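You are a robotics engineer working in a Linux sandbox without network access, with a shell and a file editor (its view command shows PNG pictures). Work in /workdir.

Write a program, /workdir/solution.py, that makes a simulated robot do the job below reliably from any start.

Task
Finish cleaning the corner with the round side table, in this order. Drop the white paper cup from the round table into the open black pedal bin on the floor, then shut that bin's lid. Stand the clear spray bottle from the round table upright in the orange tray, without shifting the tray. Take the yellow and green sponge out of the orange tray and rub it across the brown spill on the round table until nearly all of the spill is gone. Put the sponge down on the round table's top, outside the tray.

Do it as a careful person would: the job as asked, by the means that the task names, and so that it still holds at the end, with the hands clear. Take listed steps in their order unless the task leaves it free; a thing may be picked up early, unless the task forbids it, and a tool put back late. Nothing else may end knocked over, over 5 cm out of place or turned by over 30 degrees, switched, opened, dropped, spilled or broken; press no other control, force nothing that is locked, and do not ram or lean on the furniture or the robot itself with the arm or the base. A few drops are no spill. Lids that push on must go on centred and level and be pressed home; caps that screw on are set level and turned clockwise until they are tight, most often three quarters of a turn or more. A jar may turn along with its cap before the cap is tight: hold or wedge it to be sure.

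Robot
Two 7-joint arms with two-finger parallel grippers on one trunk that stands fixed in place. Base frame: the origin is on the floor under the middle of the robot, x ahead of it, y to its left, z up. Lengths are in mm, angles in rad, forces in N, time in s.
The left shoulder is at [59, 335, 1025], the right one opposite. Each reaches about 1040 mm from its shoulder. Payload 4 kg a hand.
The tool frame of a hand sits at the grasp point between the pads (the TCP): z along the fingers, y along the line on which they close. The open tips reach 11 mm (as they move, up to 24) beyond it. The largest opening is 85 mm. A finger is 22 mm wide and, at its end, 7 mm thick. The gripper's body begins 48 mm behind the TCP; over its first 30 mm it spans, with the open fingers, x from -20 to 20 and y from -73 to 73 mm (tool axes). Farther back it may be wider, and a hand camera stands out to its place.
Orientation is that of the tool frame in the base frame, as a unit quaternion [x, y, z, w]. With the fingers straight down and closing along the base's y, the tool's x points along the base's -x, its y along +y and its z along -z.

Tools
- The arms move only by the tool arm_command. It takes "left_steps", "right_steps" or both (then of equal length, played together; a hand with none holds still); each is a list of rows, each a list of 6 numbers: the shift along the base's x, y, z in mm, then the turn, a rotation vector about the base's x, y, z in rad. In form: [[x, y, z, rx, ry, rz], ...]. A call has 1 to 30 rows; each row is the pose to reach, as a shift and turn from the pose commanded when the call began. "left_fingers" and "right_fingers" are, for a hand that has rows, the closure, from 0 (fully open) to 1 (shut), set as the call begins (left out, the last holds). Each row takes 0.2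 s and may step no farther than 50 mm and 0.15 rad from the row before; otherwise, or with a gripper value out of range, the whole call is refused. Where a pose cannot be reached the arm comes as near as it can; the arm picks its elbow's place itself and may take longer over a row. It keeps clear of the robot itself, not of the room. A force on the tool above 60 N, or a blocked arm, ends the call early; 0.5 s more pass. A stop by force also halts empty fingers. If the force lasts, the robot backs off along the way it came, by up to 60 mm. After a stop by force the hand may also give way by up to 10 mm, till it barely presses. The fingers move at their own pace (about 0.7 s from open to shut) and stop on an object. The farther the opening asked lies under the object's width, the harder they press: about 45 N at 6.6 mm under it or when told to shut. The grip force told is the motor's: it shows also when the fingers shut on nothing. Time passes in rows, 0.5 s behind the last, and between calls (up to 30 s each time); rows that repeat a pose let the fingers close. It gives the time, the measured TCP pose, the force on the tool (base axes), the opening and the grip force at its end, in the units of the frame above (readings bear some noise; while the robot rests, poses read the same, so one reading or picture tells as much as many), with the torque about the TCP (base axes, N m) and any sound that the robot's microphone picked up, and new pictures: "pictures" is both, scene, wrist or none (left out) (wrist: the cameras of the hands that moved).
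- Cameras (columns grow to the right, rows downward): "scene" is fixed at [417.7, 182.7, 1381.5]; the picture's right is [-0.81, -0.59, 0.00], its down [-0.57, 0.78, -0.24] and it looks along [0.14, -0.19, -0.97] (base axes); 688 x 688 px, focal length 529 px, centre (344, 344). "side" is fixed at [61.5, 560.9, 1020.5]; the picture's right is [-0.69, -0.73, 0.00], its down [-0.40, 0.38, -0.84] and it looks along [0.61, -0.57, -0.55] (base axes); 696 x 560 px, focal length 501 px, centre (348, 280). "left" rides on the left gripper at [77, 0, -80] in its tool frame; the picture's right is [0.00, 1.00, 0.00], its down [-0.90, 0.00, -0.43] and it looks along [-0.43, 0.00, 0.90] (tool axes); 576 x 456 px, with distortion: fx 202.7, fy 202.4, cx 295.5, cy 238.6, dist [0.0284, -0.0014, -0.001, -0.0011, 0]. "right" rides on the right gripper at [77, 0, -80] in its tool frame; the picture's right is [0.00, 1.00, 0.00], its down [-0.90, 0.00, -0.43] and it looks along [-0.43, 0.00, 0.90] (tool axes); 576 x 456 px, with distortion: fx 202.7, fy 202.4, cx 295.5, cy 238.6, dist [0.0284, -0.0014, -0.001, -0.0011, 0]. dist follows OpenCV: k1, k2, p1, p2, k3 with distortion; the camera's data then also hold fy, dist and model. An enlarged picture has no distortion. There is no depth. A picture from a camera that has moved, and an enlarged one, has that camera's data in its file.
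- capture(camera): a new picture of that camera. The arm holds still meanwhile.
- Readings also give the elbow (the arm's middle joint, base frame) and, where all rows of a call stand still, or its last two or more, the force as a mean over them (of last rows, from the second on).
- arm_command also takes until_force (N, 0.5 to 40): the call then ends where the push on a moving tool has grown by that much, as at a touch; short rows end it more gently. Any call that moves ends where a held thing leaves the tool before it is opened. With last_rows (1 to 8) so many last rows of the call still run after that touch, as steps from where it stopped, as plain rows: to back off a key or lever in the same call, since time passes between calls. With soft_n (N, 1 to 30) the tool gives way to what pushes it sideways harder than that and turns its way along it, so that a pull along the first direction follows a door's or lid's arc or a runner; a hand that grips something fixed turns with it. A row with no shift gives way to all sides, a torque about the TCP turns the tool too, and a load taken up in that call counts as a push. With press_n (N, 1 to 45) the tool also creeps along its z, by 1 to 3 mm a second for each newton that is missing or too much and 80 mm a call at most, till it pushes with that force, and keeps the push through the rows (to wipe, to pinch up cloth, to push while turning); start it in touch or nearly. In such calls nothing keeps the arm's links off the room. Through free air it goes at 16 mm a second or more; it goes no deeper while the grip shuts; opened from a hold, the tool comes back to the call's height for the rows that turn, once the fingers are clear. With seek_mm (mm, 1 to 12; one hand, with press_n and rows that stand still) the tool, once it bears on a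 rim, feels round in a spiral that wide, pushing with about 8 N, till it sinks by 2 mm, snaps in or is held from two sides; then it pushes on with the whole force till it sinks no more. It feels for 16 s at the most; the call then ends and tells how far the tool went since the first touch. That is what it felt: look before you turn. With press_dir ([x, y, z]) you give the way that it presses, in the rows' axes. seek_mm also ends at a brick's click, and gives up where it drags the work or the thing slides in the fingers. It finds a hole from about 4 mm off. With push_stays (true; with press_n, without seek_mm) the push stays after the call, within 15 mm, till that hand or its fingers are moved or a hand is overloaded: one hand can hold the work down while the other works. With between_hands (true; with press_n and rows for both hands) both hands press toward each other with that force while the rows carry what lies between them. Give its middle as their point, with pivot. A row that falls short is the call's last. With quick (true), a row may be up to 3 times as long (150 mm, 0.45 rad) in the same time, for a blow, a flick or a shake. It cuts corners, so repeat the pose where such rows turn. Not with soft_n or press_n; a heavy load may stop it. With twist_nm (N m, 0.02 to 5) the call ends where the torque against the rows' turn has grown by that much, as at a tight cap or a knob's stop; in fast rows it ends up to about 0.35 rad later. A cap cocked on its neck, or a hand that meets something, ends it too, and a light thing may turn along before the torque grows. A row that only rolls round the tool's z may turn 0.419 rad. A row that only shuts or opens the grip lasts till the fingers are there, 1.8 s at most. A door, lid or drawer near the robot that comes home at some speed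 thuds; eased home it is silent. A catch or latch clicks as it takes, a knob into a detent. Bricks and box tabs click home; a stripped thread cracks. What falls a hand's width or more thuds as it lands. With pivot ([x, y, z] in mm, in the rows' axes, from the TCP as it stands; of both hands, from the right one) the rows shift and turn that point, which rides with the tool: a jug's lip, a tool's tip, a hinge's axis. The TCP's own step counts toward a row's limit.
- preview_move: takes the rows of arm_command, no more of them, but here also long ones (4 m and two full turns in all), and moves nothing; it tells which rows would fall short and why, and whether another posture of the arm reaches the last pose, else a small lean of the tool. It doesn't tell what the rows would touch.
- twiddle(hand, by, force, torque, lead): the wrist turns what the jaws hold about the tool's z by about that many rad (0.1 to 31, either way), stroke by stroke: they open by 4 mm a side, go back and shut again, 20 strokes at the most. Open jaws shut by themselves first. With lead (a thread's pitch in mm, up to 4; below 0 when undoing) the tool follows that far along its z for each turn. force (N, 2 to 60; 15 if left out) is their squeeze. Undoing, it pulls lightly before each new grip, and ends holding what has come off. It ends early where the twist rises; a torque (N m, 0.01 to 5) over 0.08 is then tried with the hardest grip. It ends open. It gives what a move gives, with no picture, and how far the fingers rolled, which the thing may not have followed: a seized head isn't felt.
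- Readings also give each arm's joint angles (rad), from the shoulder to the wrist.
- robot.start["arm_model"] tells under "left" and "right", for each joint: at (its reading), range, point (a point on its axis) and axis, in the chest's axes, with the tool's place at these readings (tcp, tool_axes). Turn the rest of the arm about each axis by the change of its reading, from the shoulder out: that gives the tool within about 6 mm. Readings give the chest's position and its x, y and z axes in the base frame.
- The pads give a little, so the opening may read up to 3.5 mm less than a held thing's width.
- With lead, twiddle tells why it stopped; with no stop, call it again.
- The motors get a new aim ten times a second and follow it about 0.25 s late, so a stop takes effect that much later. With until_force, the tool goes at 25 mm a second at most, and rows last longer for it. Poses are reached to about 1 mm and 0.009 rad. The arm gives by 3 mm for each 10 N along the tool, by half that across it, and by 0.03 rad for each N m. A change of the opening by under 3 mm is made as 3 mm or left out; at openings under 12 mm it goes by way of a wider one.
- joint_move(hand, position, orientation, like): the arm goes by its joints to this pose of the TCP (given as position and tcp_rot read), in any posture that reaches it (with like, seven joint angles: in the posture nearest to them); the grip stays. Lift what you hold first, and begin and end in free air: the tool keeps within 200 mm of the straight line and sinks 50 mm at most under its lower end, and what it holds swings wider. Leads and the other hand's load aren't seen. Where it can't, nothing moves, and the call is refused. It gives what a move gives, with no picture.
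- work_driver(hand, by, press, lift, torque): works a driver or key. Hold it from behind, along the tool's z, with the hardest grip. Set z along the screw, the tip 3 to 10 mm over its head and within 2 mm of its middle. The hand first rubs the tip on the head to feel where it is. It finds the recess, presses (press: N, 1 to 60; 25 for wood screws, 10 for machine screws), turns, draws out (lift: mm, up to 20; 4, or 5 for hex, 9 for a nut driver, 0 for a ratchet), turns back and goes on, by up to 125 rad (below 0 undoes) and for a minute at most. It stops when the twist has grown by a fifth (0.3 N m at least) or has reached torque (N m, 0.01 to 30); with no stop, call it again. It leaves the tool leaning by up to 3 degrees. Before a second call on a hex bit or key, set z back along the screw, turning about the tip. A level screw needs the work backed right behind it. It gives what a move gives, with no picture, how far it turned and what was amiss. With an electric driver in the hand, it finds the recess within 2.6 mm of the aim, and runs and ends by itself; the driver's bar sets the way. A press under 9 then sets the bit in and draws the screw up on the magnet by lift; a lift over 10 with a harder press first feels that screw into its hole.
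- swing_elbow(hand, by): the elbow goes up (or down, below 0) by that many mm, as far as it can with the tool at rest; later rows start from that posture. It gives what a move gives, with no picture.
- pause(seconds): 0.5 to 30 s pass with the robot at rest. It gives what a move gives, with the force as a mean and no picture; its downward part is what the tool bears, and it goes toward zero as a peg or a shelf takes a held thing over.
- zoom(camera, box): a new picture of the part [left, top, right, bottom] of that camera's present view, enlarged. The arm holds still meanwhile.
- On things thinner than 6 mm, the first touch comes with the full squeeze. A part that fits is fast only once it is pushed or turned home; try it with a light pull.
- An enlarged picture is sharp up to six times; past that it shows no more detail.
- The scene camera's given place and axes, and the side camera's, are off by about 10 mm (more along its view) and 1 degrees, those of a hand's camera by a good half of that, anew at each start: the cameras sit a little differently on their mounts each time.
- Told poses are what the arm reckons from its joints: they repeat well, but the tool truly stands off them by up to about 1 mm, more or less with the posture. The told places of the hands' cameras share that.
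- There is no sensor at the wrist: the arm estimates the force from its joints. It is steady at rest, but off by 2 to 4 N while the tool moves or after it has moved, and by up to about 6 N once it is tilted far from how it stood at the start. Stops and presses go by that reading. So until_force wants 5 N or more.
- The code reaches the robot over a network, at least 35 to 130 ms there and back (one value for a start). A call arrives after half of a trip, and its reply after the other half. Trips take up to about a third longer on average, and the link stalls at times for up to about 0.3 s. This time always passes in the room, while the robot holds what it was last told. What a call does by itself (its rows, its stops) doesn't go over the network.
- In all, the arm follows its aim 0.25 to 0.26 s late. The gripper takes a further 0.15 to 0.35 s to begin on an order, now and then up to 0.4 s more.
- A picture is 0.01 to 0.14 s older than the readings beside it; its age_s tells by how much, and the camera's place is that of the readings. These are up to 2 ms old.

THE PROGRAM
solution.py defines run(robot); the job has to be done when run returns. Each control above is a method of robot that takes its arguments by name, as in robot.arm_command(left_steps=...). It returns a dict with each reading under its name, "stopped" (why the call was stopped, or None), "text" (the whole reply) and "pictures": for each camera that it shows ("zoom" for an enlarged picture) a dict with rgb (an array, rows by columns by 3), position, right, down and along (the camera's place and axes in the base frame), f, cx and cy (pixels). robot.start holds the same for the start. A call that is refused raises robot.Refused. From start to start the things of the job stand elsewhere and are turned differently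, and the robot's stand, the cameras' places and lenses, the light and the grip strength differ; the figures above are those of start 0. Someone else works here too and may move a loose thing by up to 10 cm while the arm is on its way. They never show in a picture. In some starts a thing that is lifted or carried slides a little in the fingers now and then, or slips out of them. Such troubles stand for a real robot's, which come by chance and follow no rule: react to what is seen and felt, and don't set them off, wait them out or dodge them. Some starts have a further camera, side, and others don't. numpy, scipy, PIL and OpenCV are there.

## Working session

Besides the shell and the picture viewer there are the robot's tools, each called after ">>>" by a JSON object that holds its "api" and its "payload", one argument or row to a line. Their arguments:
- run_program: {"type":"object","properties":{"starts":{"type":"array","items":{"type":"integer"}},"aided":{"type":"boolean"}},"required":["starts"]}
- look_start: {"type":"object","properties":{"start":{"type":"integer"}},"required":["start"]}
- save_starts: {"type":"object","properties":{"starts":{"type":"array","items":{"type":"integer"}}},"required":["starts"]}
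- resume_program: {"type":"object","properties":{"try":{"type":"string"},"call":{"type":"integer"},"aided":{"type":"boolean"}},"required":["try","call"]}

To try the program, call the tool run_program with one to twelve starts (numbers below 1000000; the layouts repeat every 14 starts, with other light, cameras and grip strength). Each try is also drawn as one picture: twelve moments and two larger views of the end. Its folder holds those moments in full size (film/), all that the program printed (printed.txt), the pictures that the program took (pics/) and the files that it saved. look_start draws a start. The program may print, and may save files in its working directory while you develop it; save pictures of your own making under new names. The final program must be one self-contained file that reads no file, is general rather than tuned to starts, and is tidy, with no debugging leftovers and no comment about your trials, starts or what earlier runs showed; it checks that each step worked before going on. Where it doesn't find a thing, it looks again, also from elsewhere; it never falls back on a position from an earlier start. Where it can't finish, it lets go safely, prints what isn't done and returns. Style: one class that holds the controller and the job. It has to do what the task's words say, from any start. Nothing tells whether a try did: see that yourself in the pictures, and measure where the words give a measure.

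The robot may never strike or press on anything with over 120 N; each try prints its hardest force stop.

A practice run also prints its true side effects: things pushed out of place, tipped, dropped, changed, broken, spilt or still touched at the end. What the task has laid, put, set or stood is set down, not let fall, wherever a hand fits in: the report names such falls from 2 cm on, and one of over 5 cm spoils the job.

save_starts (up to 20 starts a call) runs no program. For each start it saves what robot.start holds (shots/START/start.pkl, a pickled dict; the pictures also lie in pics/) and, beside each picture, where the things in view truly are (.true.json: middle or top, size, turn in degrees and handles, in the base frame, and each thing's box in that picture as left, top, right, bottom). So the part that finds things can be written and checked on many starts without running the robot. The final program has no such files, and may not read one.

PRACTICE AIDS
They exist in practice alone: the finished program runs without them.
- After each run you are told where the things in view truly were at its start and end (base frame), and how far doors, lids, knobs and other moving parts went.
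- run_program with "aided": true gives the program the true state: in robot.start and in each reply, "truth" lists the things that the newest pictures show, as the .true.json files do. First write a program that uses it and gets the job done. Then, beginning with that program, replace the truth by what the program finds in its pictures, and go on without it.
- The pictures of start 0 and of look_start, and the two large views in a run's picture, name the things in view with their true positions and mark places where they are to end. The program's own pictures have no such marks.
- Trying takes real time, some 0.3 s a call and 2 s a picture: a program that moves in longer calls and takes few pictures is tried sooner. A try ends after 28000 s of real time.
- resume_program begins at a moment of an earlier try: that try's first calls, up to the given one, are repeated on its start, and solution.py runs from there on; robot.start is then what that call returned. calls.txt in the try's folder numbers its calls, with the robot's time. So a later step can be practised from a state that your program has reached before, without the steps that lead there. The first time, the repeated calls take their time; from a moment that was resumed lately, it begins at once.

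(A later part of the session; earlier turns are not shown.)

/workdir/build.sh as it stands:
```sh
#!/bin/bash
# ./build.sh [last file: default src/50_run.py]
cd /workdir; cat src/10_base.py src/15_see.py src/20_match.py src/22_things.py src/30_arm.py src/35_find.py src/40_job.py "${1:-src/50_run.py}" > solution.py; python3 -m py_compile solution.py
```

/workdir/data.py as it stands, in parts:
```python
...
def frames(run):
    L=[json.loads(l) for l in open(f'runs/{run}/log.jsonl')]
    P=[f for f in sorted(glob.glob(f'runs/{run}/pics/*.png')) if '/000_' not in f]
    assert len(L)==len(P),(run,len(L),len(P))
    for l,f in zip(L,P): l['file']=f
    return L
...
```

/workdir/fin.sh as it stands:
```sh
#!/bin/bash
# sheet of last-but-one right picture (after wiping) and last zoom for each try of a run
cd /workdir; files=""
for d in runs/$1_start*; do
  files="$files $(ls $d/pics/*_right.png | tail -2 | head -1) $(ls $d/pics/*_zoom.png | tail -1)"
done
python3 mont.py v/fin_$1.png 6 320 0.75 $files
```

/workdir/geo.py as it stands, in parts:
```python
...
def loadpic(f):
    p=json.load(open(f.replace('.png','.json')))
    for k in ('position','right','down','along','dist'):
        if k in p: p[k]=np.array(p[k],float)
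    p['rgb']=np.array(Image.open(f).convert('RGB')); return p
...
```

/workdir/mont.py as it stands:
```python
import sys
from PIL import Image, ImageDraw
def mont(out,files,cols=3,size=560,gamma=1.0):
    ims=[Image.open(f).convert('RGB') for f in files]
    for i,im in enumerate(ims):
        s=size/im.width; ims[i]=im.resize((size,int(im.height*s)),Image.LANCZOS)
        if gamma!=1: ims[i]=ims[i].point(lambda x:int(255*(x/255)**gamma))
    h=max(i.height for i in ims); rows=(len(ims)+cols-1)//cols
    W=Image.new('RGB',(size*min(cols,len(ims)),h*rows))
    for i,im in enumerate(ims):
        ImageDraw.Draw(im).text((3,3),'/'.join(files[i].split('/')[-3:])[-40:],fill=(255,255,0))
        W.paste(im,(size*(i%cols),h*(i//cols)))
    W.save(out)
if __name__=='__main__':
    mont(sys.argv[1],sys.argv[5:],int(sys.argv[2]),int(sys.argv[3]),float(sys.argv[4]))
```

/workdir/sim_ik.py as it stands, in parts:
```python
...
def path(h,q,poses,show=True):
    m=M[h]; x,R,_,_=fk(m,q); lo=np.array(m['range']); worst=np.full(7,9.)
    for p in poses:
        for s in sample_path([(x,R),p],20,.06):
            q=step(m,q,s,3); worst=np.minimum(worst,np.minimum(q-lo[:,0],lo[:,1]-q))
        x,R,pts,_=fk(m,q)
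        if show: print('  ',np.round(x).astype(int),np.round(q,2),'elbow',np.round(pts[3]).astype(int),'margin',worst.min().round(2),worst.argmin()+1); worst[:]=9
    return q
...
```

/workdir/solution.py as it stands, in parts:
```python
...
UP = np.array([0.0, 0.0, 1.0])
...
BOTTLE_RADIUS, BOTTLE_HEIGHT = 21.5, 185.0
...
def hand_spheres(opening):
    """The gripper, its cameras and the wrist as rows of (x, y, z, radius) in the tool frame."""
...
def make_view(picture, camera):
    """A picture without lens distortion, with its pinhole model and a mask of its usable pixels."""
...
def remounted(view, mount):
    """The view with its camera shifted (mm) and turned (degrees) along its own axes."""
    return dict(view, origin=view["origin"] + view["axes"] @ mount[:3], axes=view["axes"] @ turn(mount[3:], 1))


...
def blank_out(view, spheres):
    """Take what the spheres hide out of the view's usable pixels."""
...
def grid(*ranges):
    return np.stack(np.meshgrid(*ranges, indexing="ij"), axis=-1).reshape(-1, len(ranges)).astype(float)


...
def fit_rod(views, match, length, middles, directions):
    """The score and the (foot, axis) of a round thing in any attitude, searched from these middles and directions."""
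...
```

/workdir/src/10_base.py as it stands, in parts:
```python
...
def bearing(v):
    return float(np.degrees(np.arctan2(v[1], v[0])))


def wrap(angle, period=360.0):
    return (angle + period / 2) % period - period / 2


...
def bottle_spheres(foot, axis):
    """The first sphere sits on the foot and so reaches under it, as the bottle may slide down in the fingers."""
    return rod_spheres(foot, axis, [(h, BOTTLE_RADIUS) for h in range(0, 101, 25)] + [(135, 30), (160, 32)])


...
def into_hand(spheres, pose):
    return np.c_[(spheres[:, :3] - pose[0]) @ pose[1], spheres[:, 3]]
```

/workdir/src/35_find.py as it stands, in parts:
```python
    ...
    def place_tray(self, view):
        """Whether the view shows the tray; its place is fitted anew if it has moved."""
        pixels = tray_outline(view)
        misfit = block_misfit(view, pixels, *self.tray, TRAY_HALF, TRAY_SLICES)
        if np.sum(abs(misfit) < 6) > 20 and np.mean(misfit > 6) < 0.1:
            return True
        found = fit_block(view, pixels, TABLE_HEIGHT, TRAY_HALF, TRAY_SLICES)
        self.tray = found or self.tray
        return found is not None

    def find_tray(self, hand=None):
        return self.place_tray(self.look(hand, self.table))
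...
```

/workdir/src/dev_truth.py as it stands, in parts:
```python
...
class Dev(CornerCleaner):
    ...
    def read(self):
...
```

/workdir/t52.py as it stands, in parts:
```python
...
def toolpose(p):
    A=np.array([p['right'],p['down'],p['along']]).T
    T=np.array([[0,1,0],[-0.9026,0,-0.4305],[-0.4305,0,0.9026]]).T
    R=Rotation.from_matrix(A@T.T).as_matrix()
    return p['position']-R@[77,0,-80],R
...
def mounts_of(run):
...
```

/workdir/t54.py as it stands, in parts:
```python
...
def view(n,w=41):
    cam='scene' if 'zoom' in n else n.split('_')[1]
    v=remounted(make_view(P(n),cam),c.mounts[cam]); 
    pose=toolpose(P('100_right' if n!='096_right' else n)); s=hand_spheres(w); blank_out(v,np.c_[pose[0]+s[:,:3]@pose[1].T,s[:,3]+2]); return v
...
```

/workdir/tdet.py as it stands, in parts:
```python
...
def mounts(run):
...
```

```bash
cd /workdir && awk '{k=substr($4,1,4); if(k=="prev"){n++} else {if(n>1) printf "(prev x%d) ",n; n=0; printf "%s:%s:%s ", $1,$2,k}}' runs/037_start202/calls.txt; echo; ls runs/037_start202/pics | grep png | tr '\n' ' '; echo; cat runs/037_start202/printed.txt; ./fin.sh 037
```

```text
1:2.6:arm_ 2:10.7:join 3:13.2:arm_ 4:21.8:join 5:21.8:capt 6:22.0:zoom 8:25.0:arm_ 9:25.0:capt 11:27.6:arm_ 12:27.7:capt 14:31.5:arm_ 15:33.9:join 17:36.3:arm_ 18:36.3:capt 20:39.4:arm_ 21:39.5:capt 23:42.9:arm_ 24:47.5:join 25:47.5:capt 26:49.2:zoom 27:51.3:arm_ 29:54.8:arm_ 30:54.8:capt 31:58.0:arm_ 32:58.0:capt 33:61.0:arm_ 34:61.1:capt 35:63.2:arm_ 36:63.3:capt 37:65.3:arm_ 38:66.2:arm_ 40:72.8:arm_ 41:72.8:capt 42:74.7:arm_ 43:76.2:arm_ 45:81.3:arm_ 46:81.3:zoom 47:81.6:zoom 48:81.7:zoom 50:84.9:arm_ 51:84.9:capt 53:87.6:arm_ 54:87.6:capt 56:91.5:arm_ 57:93.9:join 59:96.2:arm_ 60:96.2:capt 62:99.9:arm_ 63:100.0:capt 65:103.5:arm_ 66:108.2:join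 67:108.3:zoom 68:108.5:zoom (prev x49) 118:114.9:arm_ 119:115.0:capt 121:119.2:arm_ 122:119.2:capt 123:120.8:arm_ 125:123.6:arm_ 126:123.6:capt 127:127.6:arm_ 128:135.4:arm_ 129:138.0:arm_ 130:139.5:arm_ 132:142.4:arm_ 133:144.8:arm_ 134:145.7:arm_ 136:149.2:arm_ 137:151.5:join 138:153.2:arm_ 139:153.3:capt 140:153.5:zoom 142:157.6:arm_ 143:157.7:capt 144:161.1:arm_ 145:161.2:capt 146:163.3:arm_ 147:163.4:capt 148:165.5:arm_ 149:165.6:capt 150:167.5:arm_ 151:168.4:arm_ 153:173.5:arm_ 154:173.5:capt 155:174.9:arm_ 156:176.1:arm_ 157:176.1:capt 158:176.2:zoom 160:179.2:arm_ 161:179.3:capt (prev x25) 187:183.4:arm_ 189:187.1:arm_ 190:187.1:capt 191:187.2:zoom 192:189.8:arm_ 193:191.5:arm_ 194:193.1:arm_ 195:193.1:capt 197:197.3:arm_ 198:197.4:zoom 199:197.5:zoom 201:201.6:arm_ 202:201.6:capt 203:204.8:arm_ 204:204.8:capt 205:207.1:arm_ 206:207.2:capt 207:209.3:arm_ 208:209.4:capt 209:210.9:arm_ 210:212.4:arm_ 211:213.9:arm_ 212:215.9:arm_ 214:219.6:arm_ 215:220.9:arm_ 216:222.3:arm_ 217:223.8:arm_ 218:223.9:capt 220:228.0:arm_ 222:232.1:arm_ 223:232.2:capt 224:235.3:arm_ 225:235.4:capt 226:237.5:arm_ 227:237.6:capt 228:239.7:arm_ 229:239.8:capt 230:241.1:arm_ 231:242.0:arm_ 232:243.6:arm_ 233:244.3:arm_ 235:250.1:arm_ 236:251.4:arm_ 237:255.6:arm_ 238:256.5:arm_ 240:258.1:arm_ 241:259.4:arm_ 242:262.0:arm_ 243:262.9:arm_ 245:265.1:arm_ 246:266.4:arm_ 247:269.7:arm_ 248:270.7:arm_ 250:273.4:arm_ 251:273.5:capt 253:278.7:arm_ 254:280.0:arm_ 255:281.7:arm_ 256:283.4:arm_ 257:283.5:capt 259:286.5:arm_ 260:286.5:zoom 261:286.8:zoom 
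000_left.png 000_right.png 000_scene.png 000_side.png 007_scene.png 008_zoom.png 011_left.png 015_left.png 022_right.png 026_right.png 031_scene.png 032_zoom.png 037_right.png 039_right.png 042_right.png 044_right.png 051_right.png 057_zoom.png 058_zoom.png 059_zoom.png 062_left.png 066_left.png 073_right.png 077_right.png 082_zoom.png 083_zoom.png 135_right.png 138_scene.png 142_left.png 159_scene.png 160_zoom.png 163_right.png 165_right.png 168_right.png 170_right.png 176_right.png 179_right.png 180_zoom.png 183_left.png 213_right.png 214_zoom.png 219_right.png 222_zoom.png 223_zoom.png 226_left.png 229_left.png 231_left.png 233_left.png 244_left.png 250_right.png 252_right.png 254_right.png 256_right.png 281_right.png 287_right.png 291_zoom.png 292_zoom.png 
The corner is clean.
```

View /workdir/runs/037_start202/film.png

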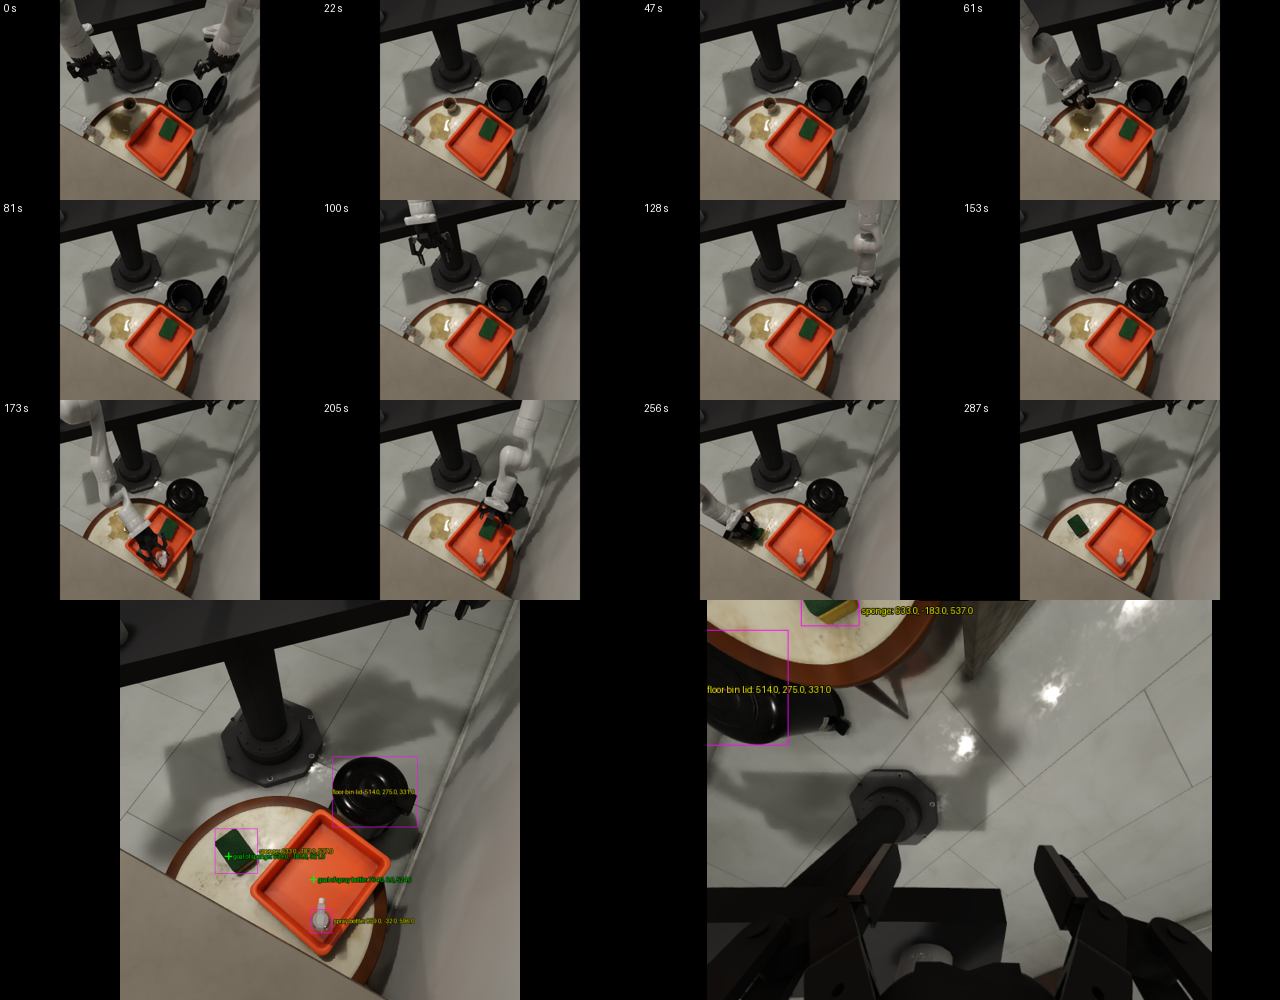

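```bash
cd /workdir && d=runs/037_start202/pics && python3 mont.py v/b.png 4 470 0.7 $d/058_zoom.png $d/135_right.png $d/176_right.png $d/180_zoom.png $d/183_left.png $d/213_right.png $d/219_right.png $d/222_zoom.png
```

```text
(no output)
```

View /workdir/v/b.png

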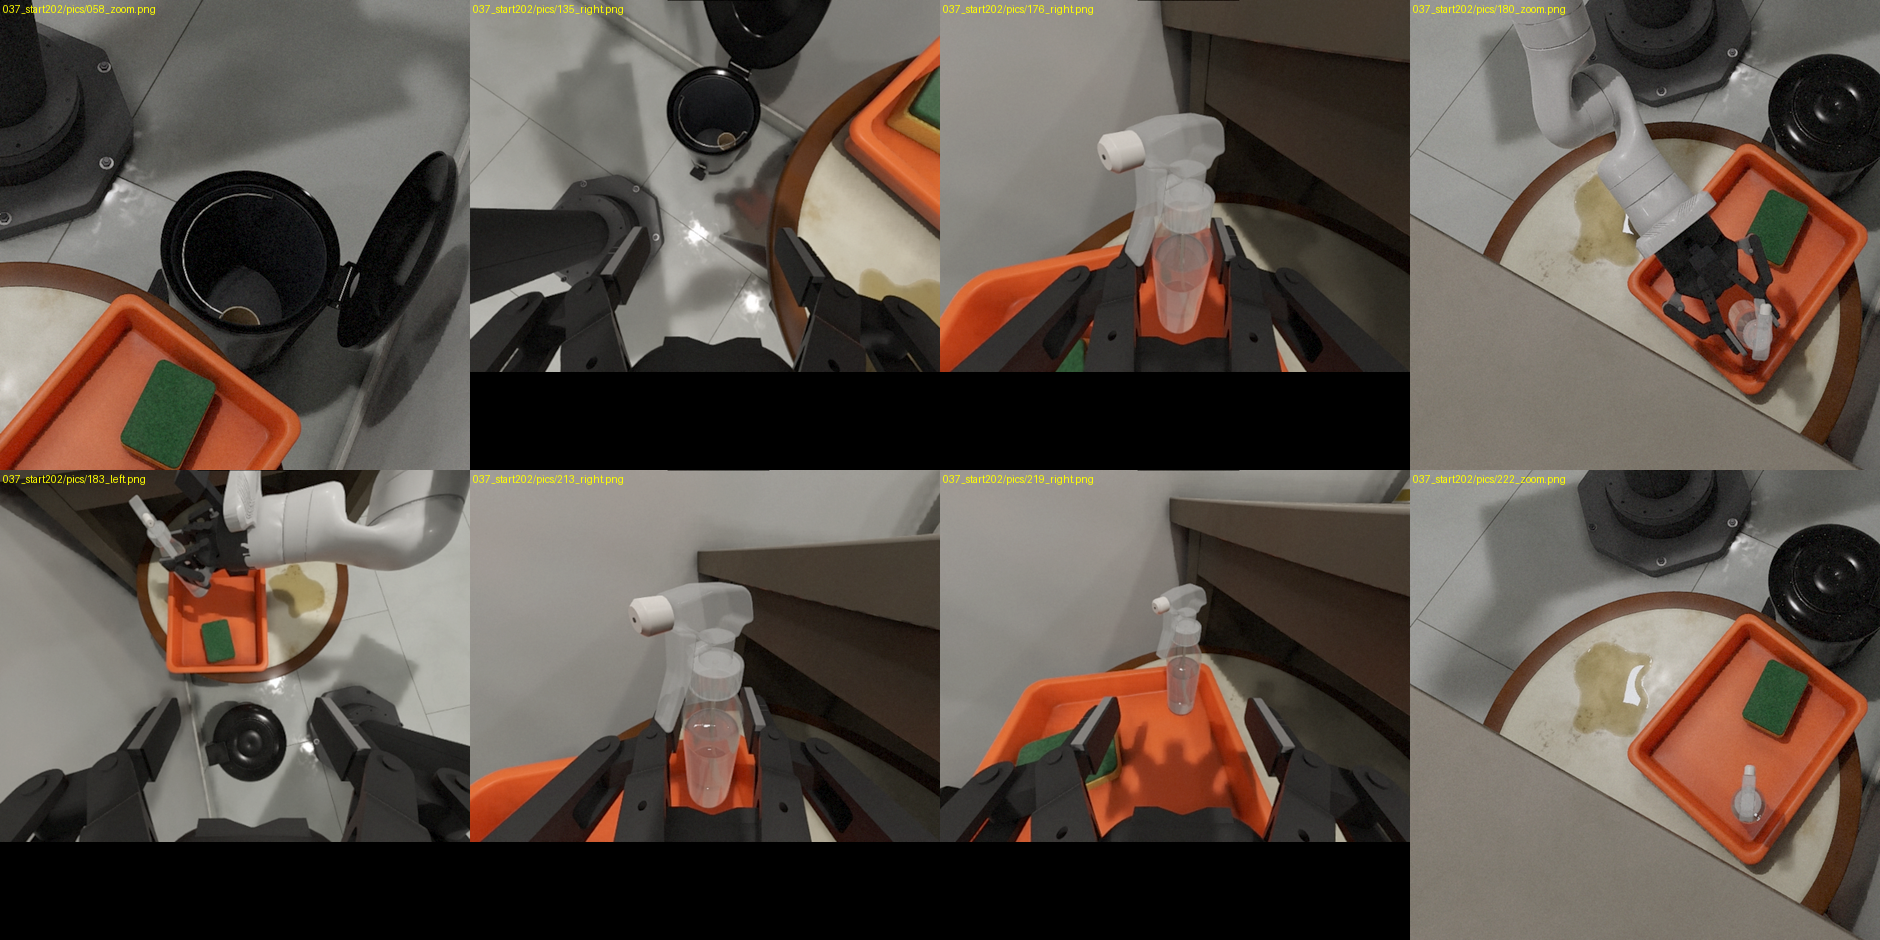

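View /workdir/v/fin_037.png

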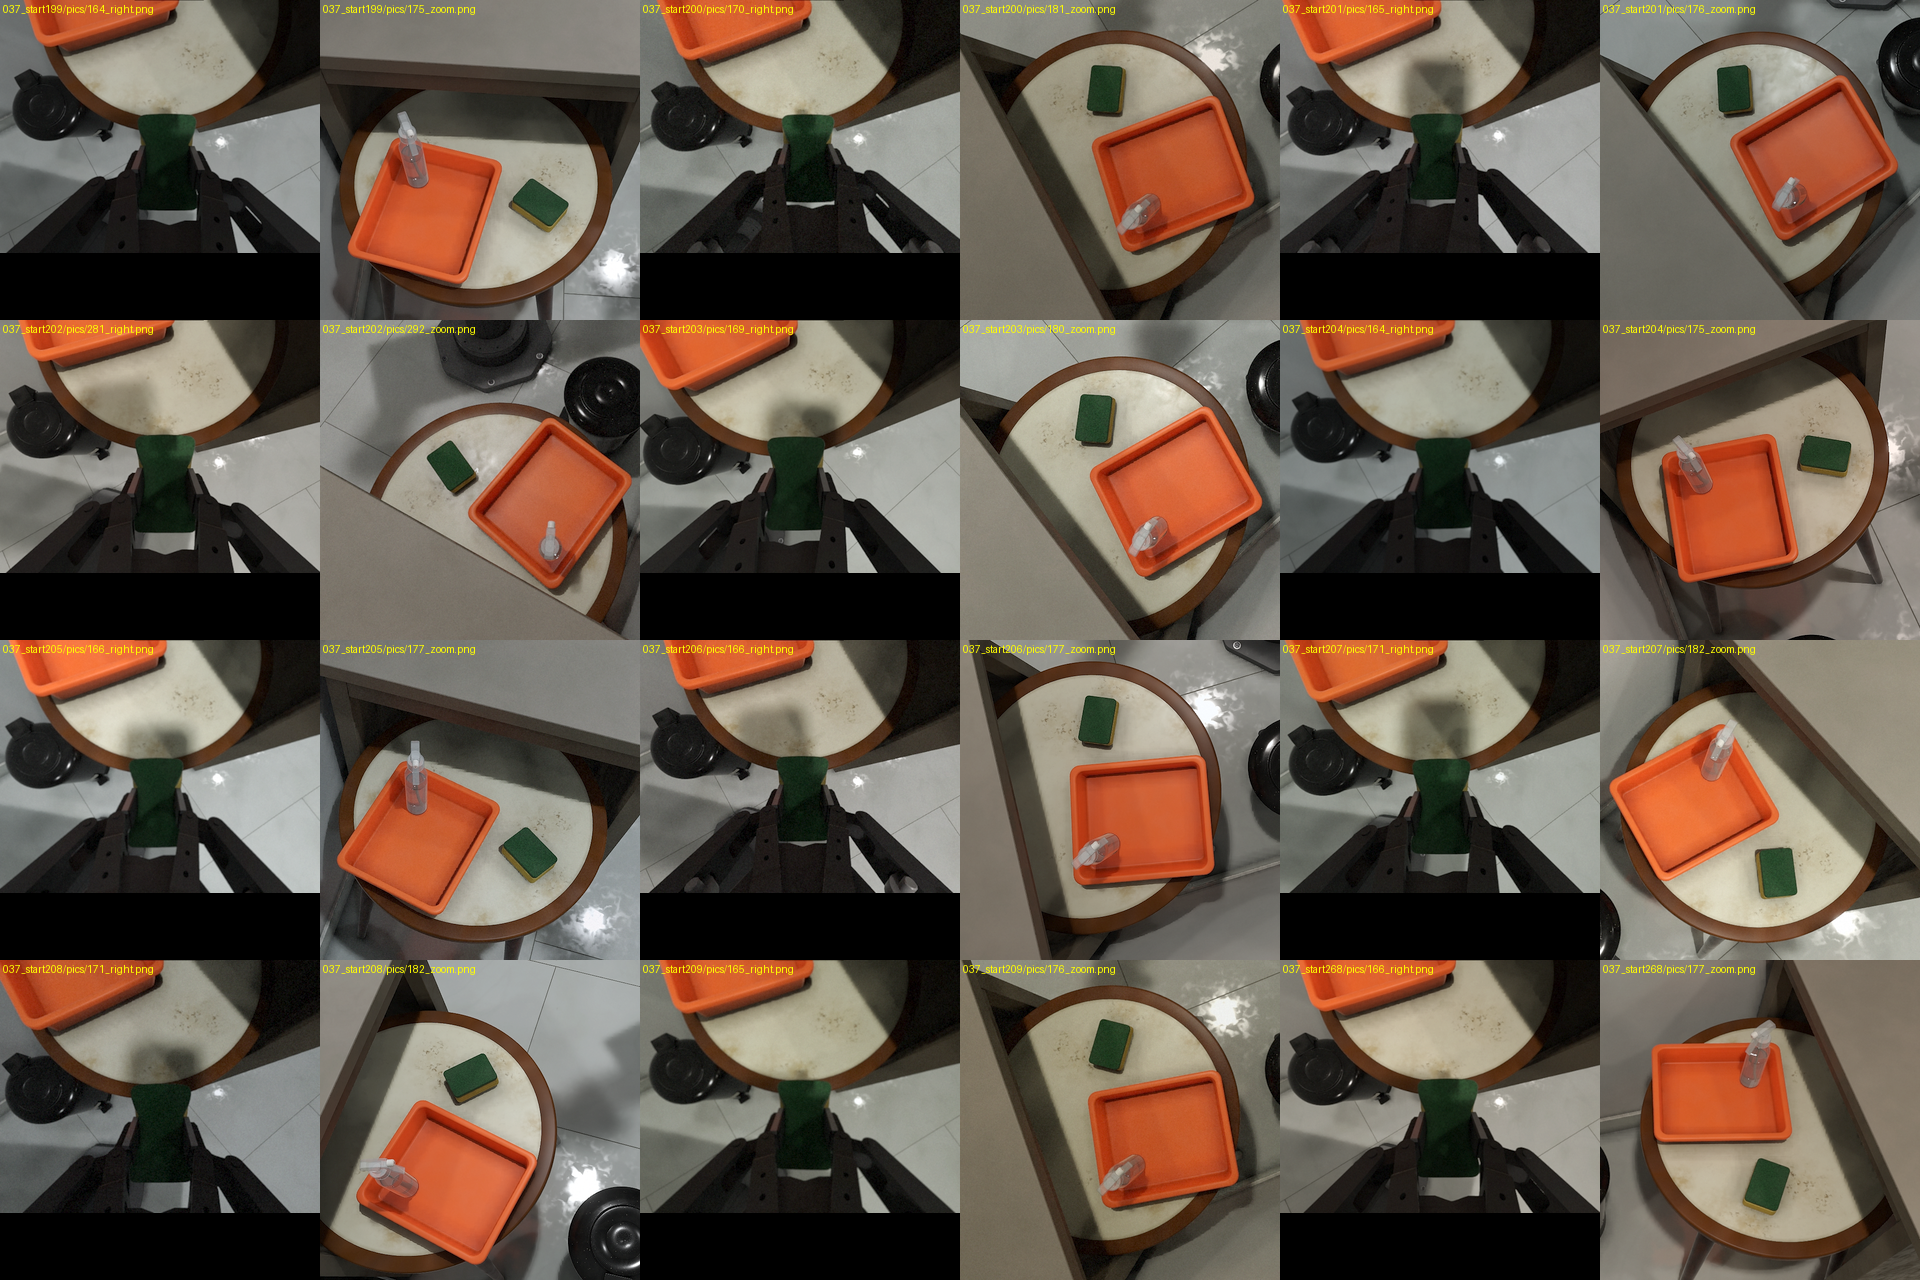

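```bash
cd /workdir && cp solution.py old/solution_037.py && mkdir -p old/src_037 && cp src/*.py old/src_037/ && cat > t57.py <<'EOF'
from t52 import *
np.set_printoptions(suppress=True,precision=2)
for run,names,later in(('037_start202',('179_right','180_zoom','183_left'),('213_right','214_zoom')),('035_start254',('100_right','101_zoom','104_left'),('134_right',))):
    ok,c=mounts_of(run); P=lambda n: loadpic(f'runs/{run}/pics/{n}.png')
    def views(names):
        pose=toolpose(P(names[0])); V=[]
        for n in names:
            cam='scene' if 'zoom' in n else n.split('_')[1]
            v=remounted(make_view(P(n),cam),c.mounts[cam]); s=hand_spheres(41); blank_out(v,np.c_[pose[0]+s[:,:3]@pose[1].T,s[:,3]+2]); V.append(v)
        return pose,V
    for ns in(names,later):
        pose,V=views(ns)
        middles=pose[0]+grid(range(-27,28,9),range(-27,28,9),range(-45,10,9))
        sc,(foot,axis)=fit_rod(V,bottle_match,BOTTLE_HEIGHT,middles,UP+grid(range(-6,7),range(-6,7),[0])/8)
        print(run,ns,round(sc,2),'foot',foot,'axis',axis,'tcp',pose[0],'hand tilt',round(np.degrees(np.arccos(-pose[1][2,2]))),'| in hand',(foot-pose[0])@pose[1],axis@pose[1])
EOF
python3 t57.py
```

```text
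037_start202 ('179_right', '180_zoom', '183_left') 0.53 foot [827.26 -26.63 559.88] axis [0.26 0.04 0.96] tcp [849.42 -25.92 661.83] hand tilt 68 | in hand [-102.56   -6.62   17.91] [ 0.99  0.05 -0.12]
037_start202 ('213_right', '214_zoom') 0.63 foot [860.95 -28.92 559.99] axis [-0.03  0.02  1.  ] tcp [850.76 -31.52 666.47] hand tilt 84 | in hand [-104.63   -2.88   22.18] [ 0.99  0.01 -0.14]
035_start254 ('100_right', '101_zoom', '104_left') 0.44 foot [787.74 -94.2  559.33] axis [0.47 0.12 0.87] tcp [827.01 -85.67 660.81] hand tilt 68 | in hand [-109.08   -3.13    1.75] [0.99 0.03 0.12]
035_start254 ('134_right',) 0.6 foot [824.42 -87.87 556.69] axis [0.12 0.02 0.99] tcp [822.97 -90.86 666.95] hand tilt 96 | in hand [-109.92   -3.92   -8.3 ] [0.98 0.04 0.22]
```

```bash
cd /workdir && cat > t58.py <<'EOF'
from t52 import *
np.set_printoptions(suppress=True,precision=1)
run='037_start202'; ok,c=mounts_of(run); P=lambda n: loadpic(f'runs/{run}/pics/{n}.png'); print(ok,c.tray,c.mounts)
p0=toolpose(P('170_right')); ld=into_hand(bottle_spheres(p0[0]+5*p0[1][:,2]-82*UP,UP),p0)
for n,at in(('163_right',0),('165_right',0),('168_right',0),('170_right',0),('176_right','176_right'),('213_right','213_right'),('214_zoom','213_right'),('219_right',0)):
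    cam='scene' if 'zoom' in n else 'right'; pose=toolpose(P(at or n)); v=remounted(make_view(P(n),cam),c.mounts[cam])
    s=np.vstack([hand_spheres(41),ld]) if at else hand_spheres(85)
    blank_out(v,np.c_[pose[0]+s[:,:3]@pose[1].T,s[:,3]+2]); print(n,c.place_tray(v),c.tray,'tcp',pose[0],'az',round(bearing(pose[1][:,2])))
pose=toolpose(P('176_right')); print('planned foot',pose[0]+pose[1]@ld[0,:3])
pose=toolpose(P('213_right')); print('second foot',pose[0]+pose[1]@[-102.56,-6.62,17.91])
EOF
python3 t58.py
```

```text
True (array([764. ,   1.7, 521. ]), np.float64(-57.181053410279986)) {'scene': array([-2.8, -7. ,  5.9, -0.5, -1.1,  0.1]), 'left': array([-5. ,  1.8,  8.2,  0.3, -0. ,  0.3]), 'right': array([-1.1, -1.5,  2.3, -0.6, -0.3, -0.3])}
163_right True (array([764. ,   1.7, 521. ]), np.float64(-57.181053410279986)) tcp [ 498.2 -279.2  649.2] az -6
165_right True (array([764. ,   1.7, 521. ]), np.float64(-57.181053410279986)) tcp [ 564.  -287.   628.2] az -6
168_right True (array([764. ,   1.7, 521. ]), np.float64(-57.181053410279986)) tcp [ 597.7 -289.7  615.5] az -6
170_right True (array([774.3,   6.8, 521. ]), np.float64(-56.3303531038253)) tcp [ 632.8 -292.7  603.7] az -5
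176_right True (array([774.3,   6.8, 521. ]), np.float64(-56.3303531038253)) tcp [850.2 -26.  645.1] az 21
213_right False (array([774.3,   6.8, 521. ]), np.float64(-56.3303531038253)) tcp [850.8 -31.5 666.5] az 21
214_zoom True (array([774.3,   6.8, 521. ]), np.float64(-56.3303531038253)) tcp [850.8 -31.5 666.5] az 21
219_right True (array([774.3,   6.8, 521. ]), np.float64(-56.3303531038253)) tcp [766.  -64.1 664.3] az 21
planned foot [854.8 -24.5 561.2]
second foot [855.8 -26.8 562.4]
```

```bash
cd /workdir && cat > t59.py <<'EOF'
from t52 import *
from multiprocessing import Pool
import os
np.set_printoptions(suppress=True,precision=1)
def one(run):
    try: ok,c=mounts_of(run)
    except Exception as e: return run,0,[]
    if not ok: return run,0,[]
    home=c.tray; out=[]; n=0
    for l in frames(run)[7:]:
        if not({'find_loose','find_tray'}&set(l['who'][:2])): continue
        v=remounted(make_view(loadpic(l['file']),l['cam']),np.array(l['mounts'][l['cam']])); st=l['state']
        for h in('left','right'):
            pose=(np.array(st[h+'_position']),Rotation.from_quat(st[h+'_tcp_rot']).as_matrix()); s=hand_spheres(st[h+'_grip_width'])
            if l['load'][h]: s=np.vstack([s,l['load'][h]])
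            blank_out(v,np.c_[pose[0]+s[:,:3]@pose[1].T,s[:,3]+2])
        c.tray=home; c.place_tray(v); n+=1
        if c.tray is not home: out.append(f"{l['cam'][0]}:{l['who'][1][5:]}:{np.linalg.norm(c.tray[0]-home[0]):.0f}mm/{wrap(c.tray[1]-home[1],180):.0f}")
    return run,n,out
runs=[d.split('/')[1] for d in sorted(glob.glob('runs/*_start*')) if d[5:8] in('021','022','027','033') and os.path.exists(d+'/log.jsonl')]
R=Pool(4).map(one,runs); print(len(R),'runs',sum(r[1] for r in R),'views')
for run,n,out in R:
    if out: print(run,out)
EOF
python3 t59.py
```

```text
48 runs 1281 views
```

```bash
cd /workdir && python3 - <<'EOF'
p='src/35_find.py'; s=open(p).read()
old='''        """Whether the view shows the tray; its place is fitted anew if it has moved."""
'''
new='''        """Whether the view shows the tray, fitted anew if it has moved; a hand sees too little for small shifts."""
'''
assert old in s; s=s.replace(old,new)
old='''        self.tray = found or self.tray
        return found is not None

    def find_tray'''
new='''        if found and (view["camera"] == "scene" or np.linalg.norm(found[0] - self.tray[0]) > 20):
            self.tray = found
        return found is not None

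    def find_tray'''
assert old in s; s=s.replace(old,new); open(p,'w').write(s)
EOF
./build.sh; awk 'length>120' solution.py | wc -l; python3 t58.py | cut -c1-90; diff old/solution_037.py solution.py
```

```text
0
True (array([764. ,   1.7, 521. ]), np.float64(-57.181053410279986)) {'scene': array([-2.8
163_right True (array([764. ,   1.7, 521. ]), np.float64(-57.181053410279986)) tcp [ 498.2
165_right True (array([764. ,   1.7, 521. ]), np.float64(-57.181053410279986)) tcp [ 564. 
168_right True (array([764. ,   1.7, 521. ]), np.float64(-57.181053410279986)) tcp [ 597.7
170_right True (array([764. ,   1.7, 521. ]), np.float64(-57.181053410279986)) tcp [ 632.8
176_right True (array([764. ,   1.7, 521. ]), np.float64(-57.181053410279986)) tcp [850.2 
213_right True (array([764. ,   1.7, 521. ]), np.float64(-57.181053410279986)) tcp [850.8 
214_zoom True (array([764. ,   1.7, 521. ]), np.float64(-57.181053410279986)) tcp [850.8 -
219_right True (array([764. ,   1.7, 521. ]), np.float64(-57.181053410279986)) tcp [766.  
planned foot [854.8 -24.5 561.2]
second foot [855.8 -26.8 562.4]
1007c1007
<         """Whether the view shows the tray; its place is fitted anew if it has moved."""
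---
>         """Whether the view shows the tray, fitted anew if it has moved; a hand sees too little for small shifts."""
1013c1013,1014
<         self.tray = found or self.tray
---
>         if found and (view["camera"] == "scene" or np.linalg.norm(found[0] - self.tray[0]) > 20):
>             self.tray = found
```

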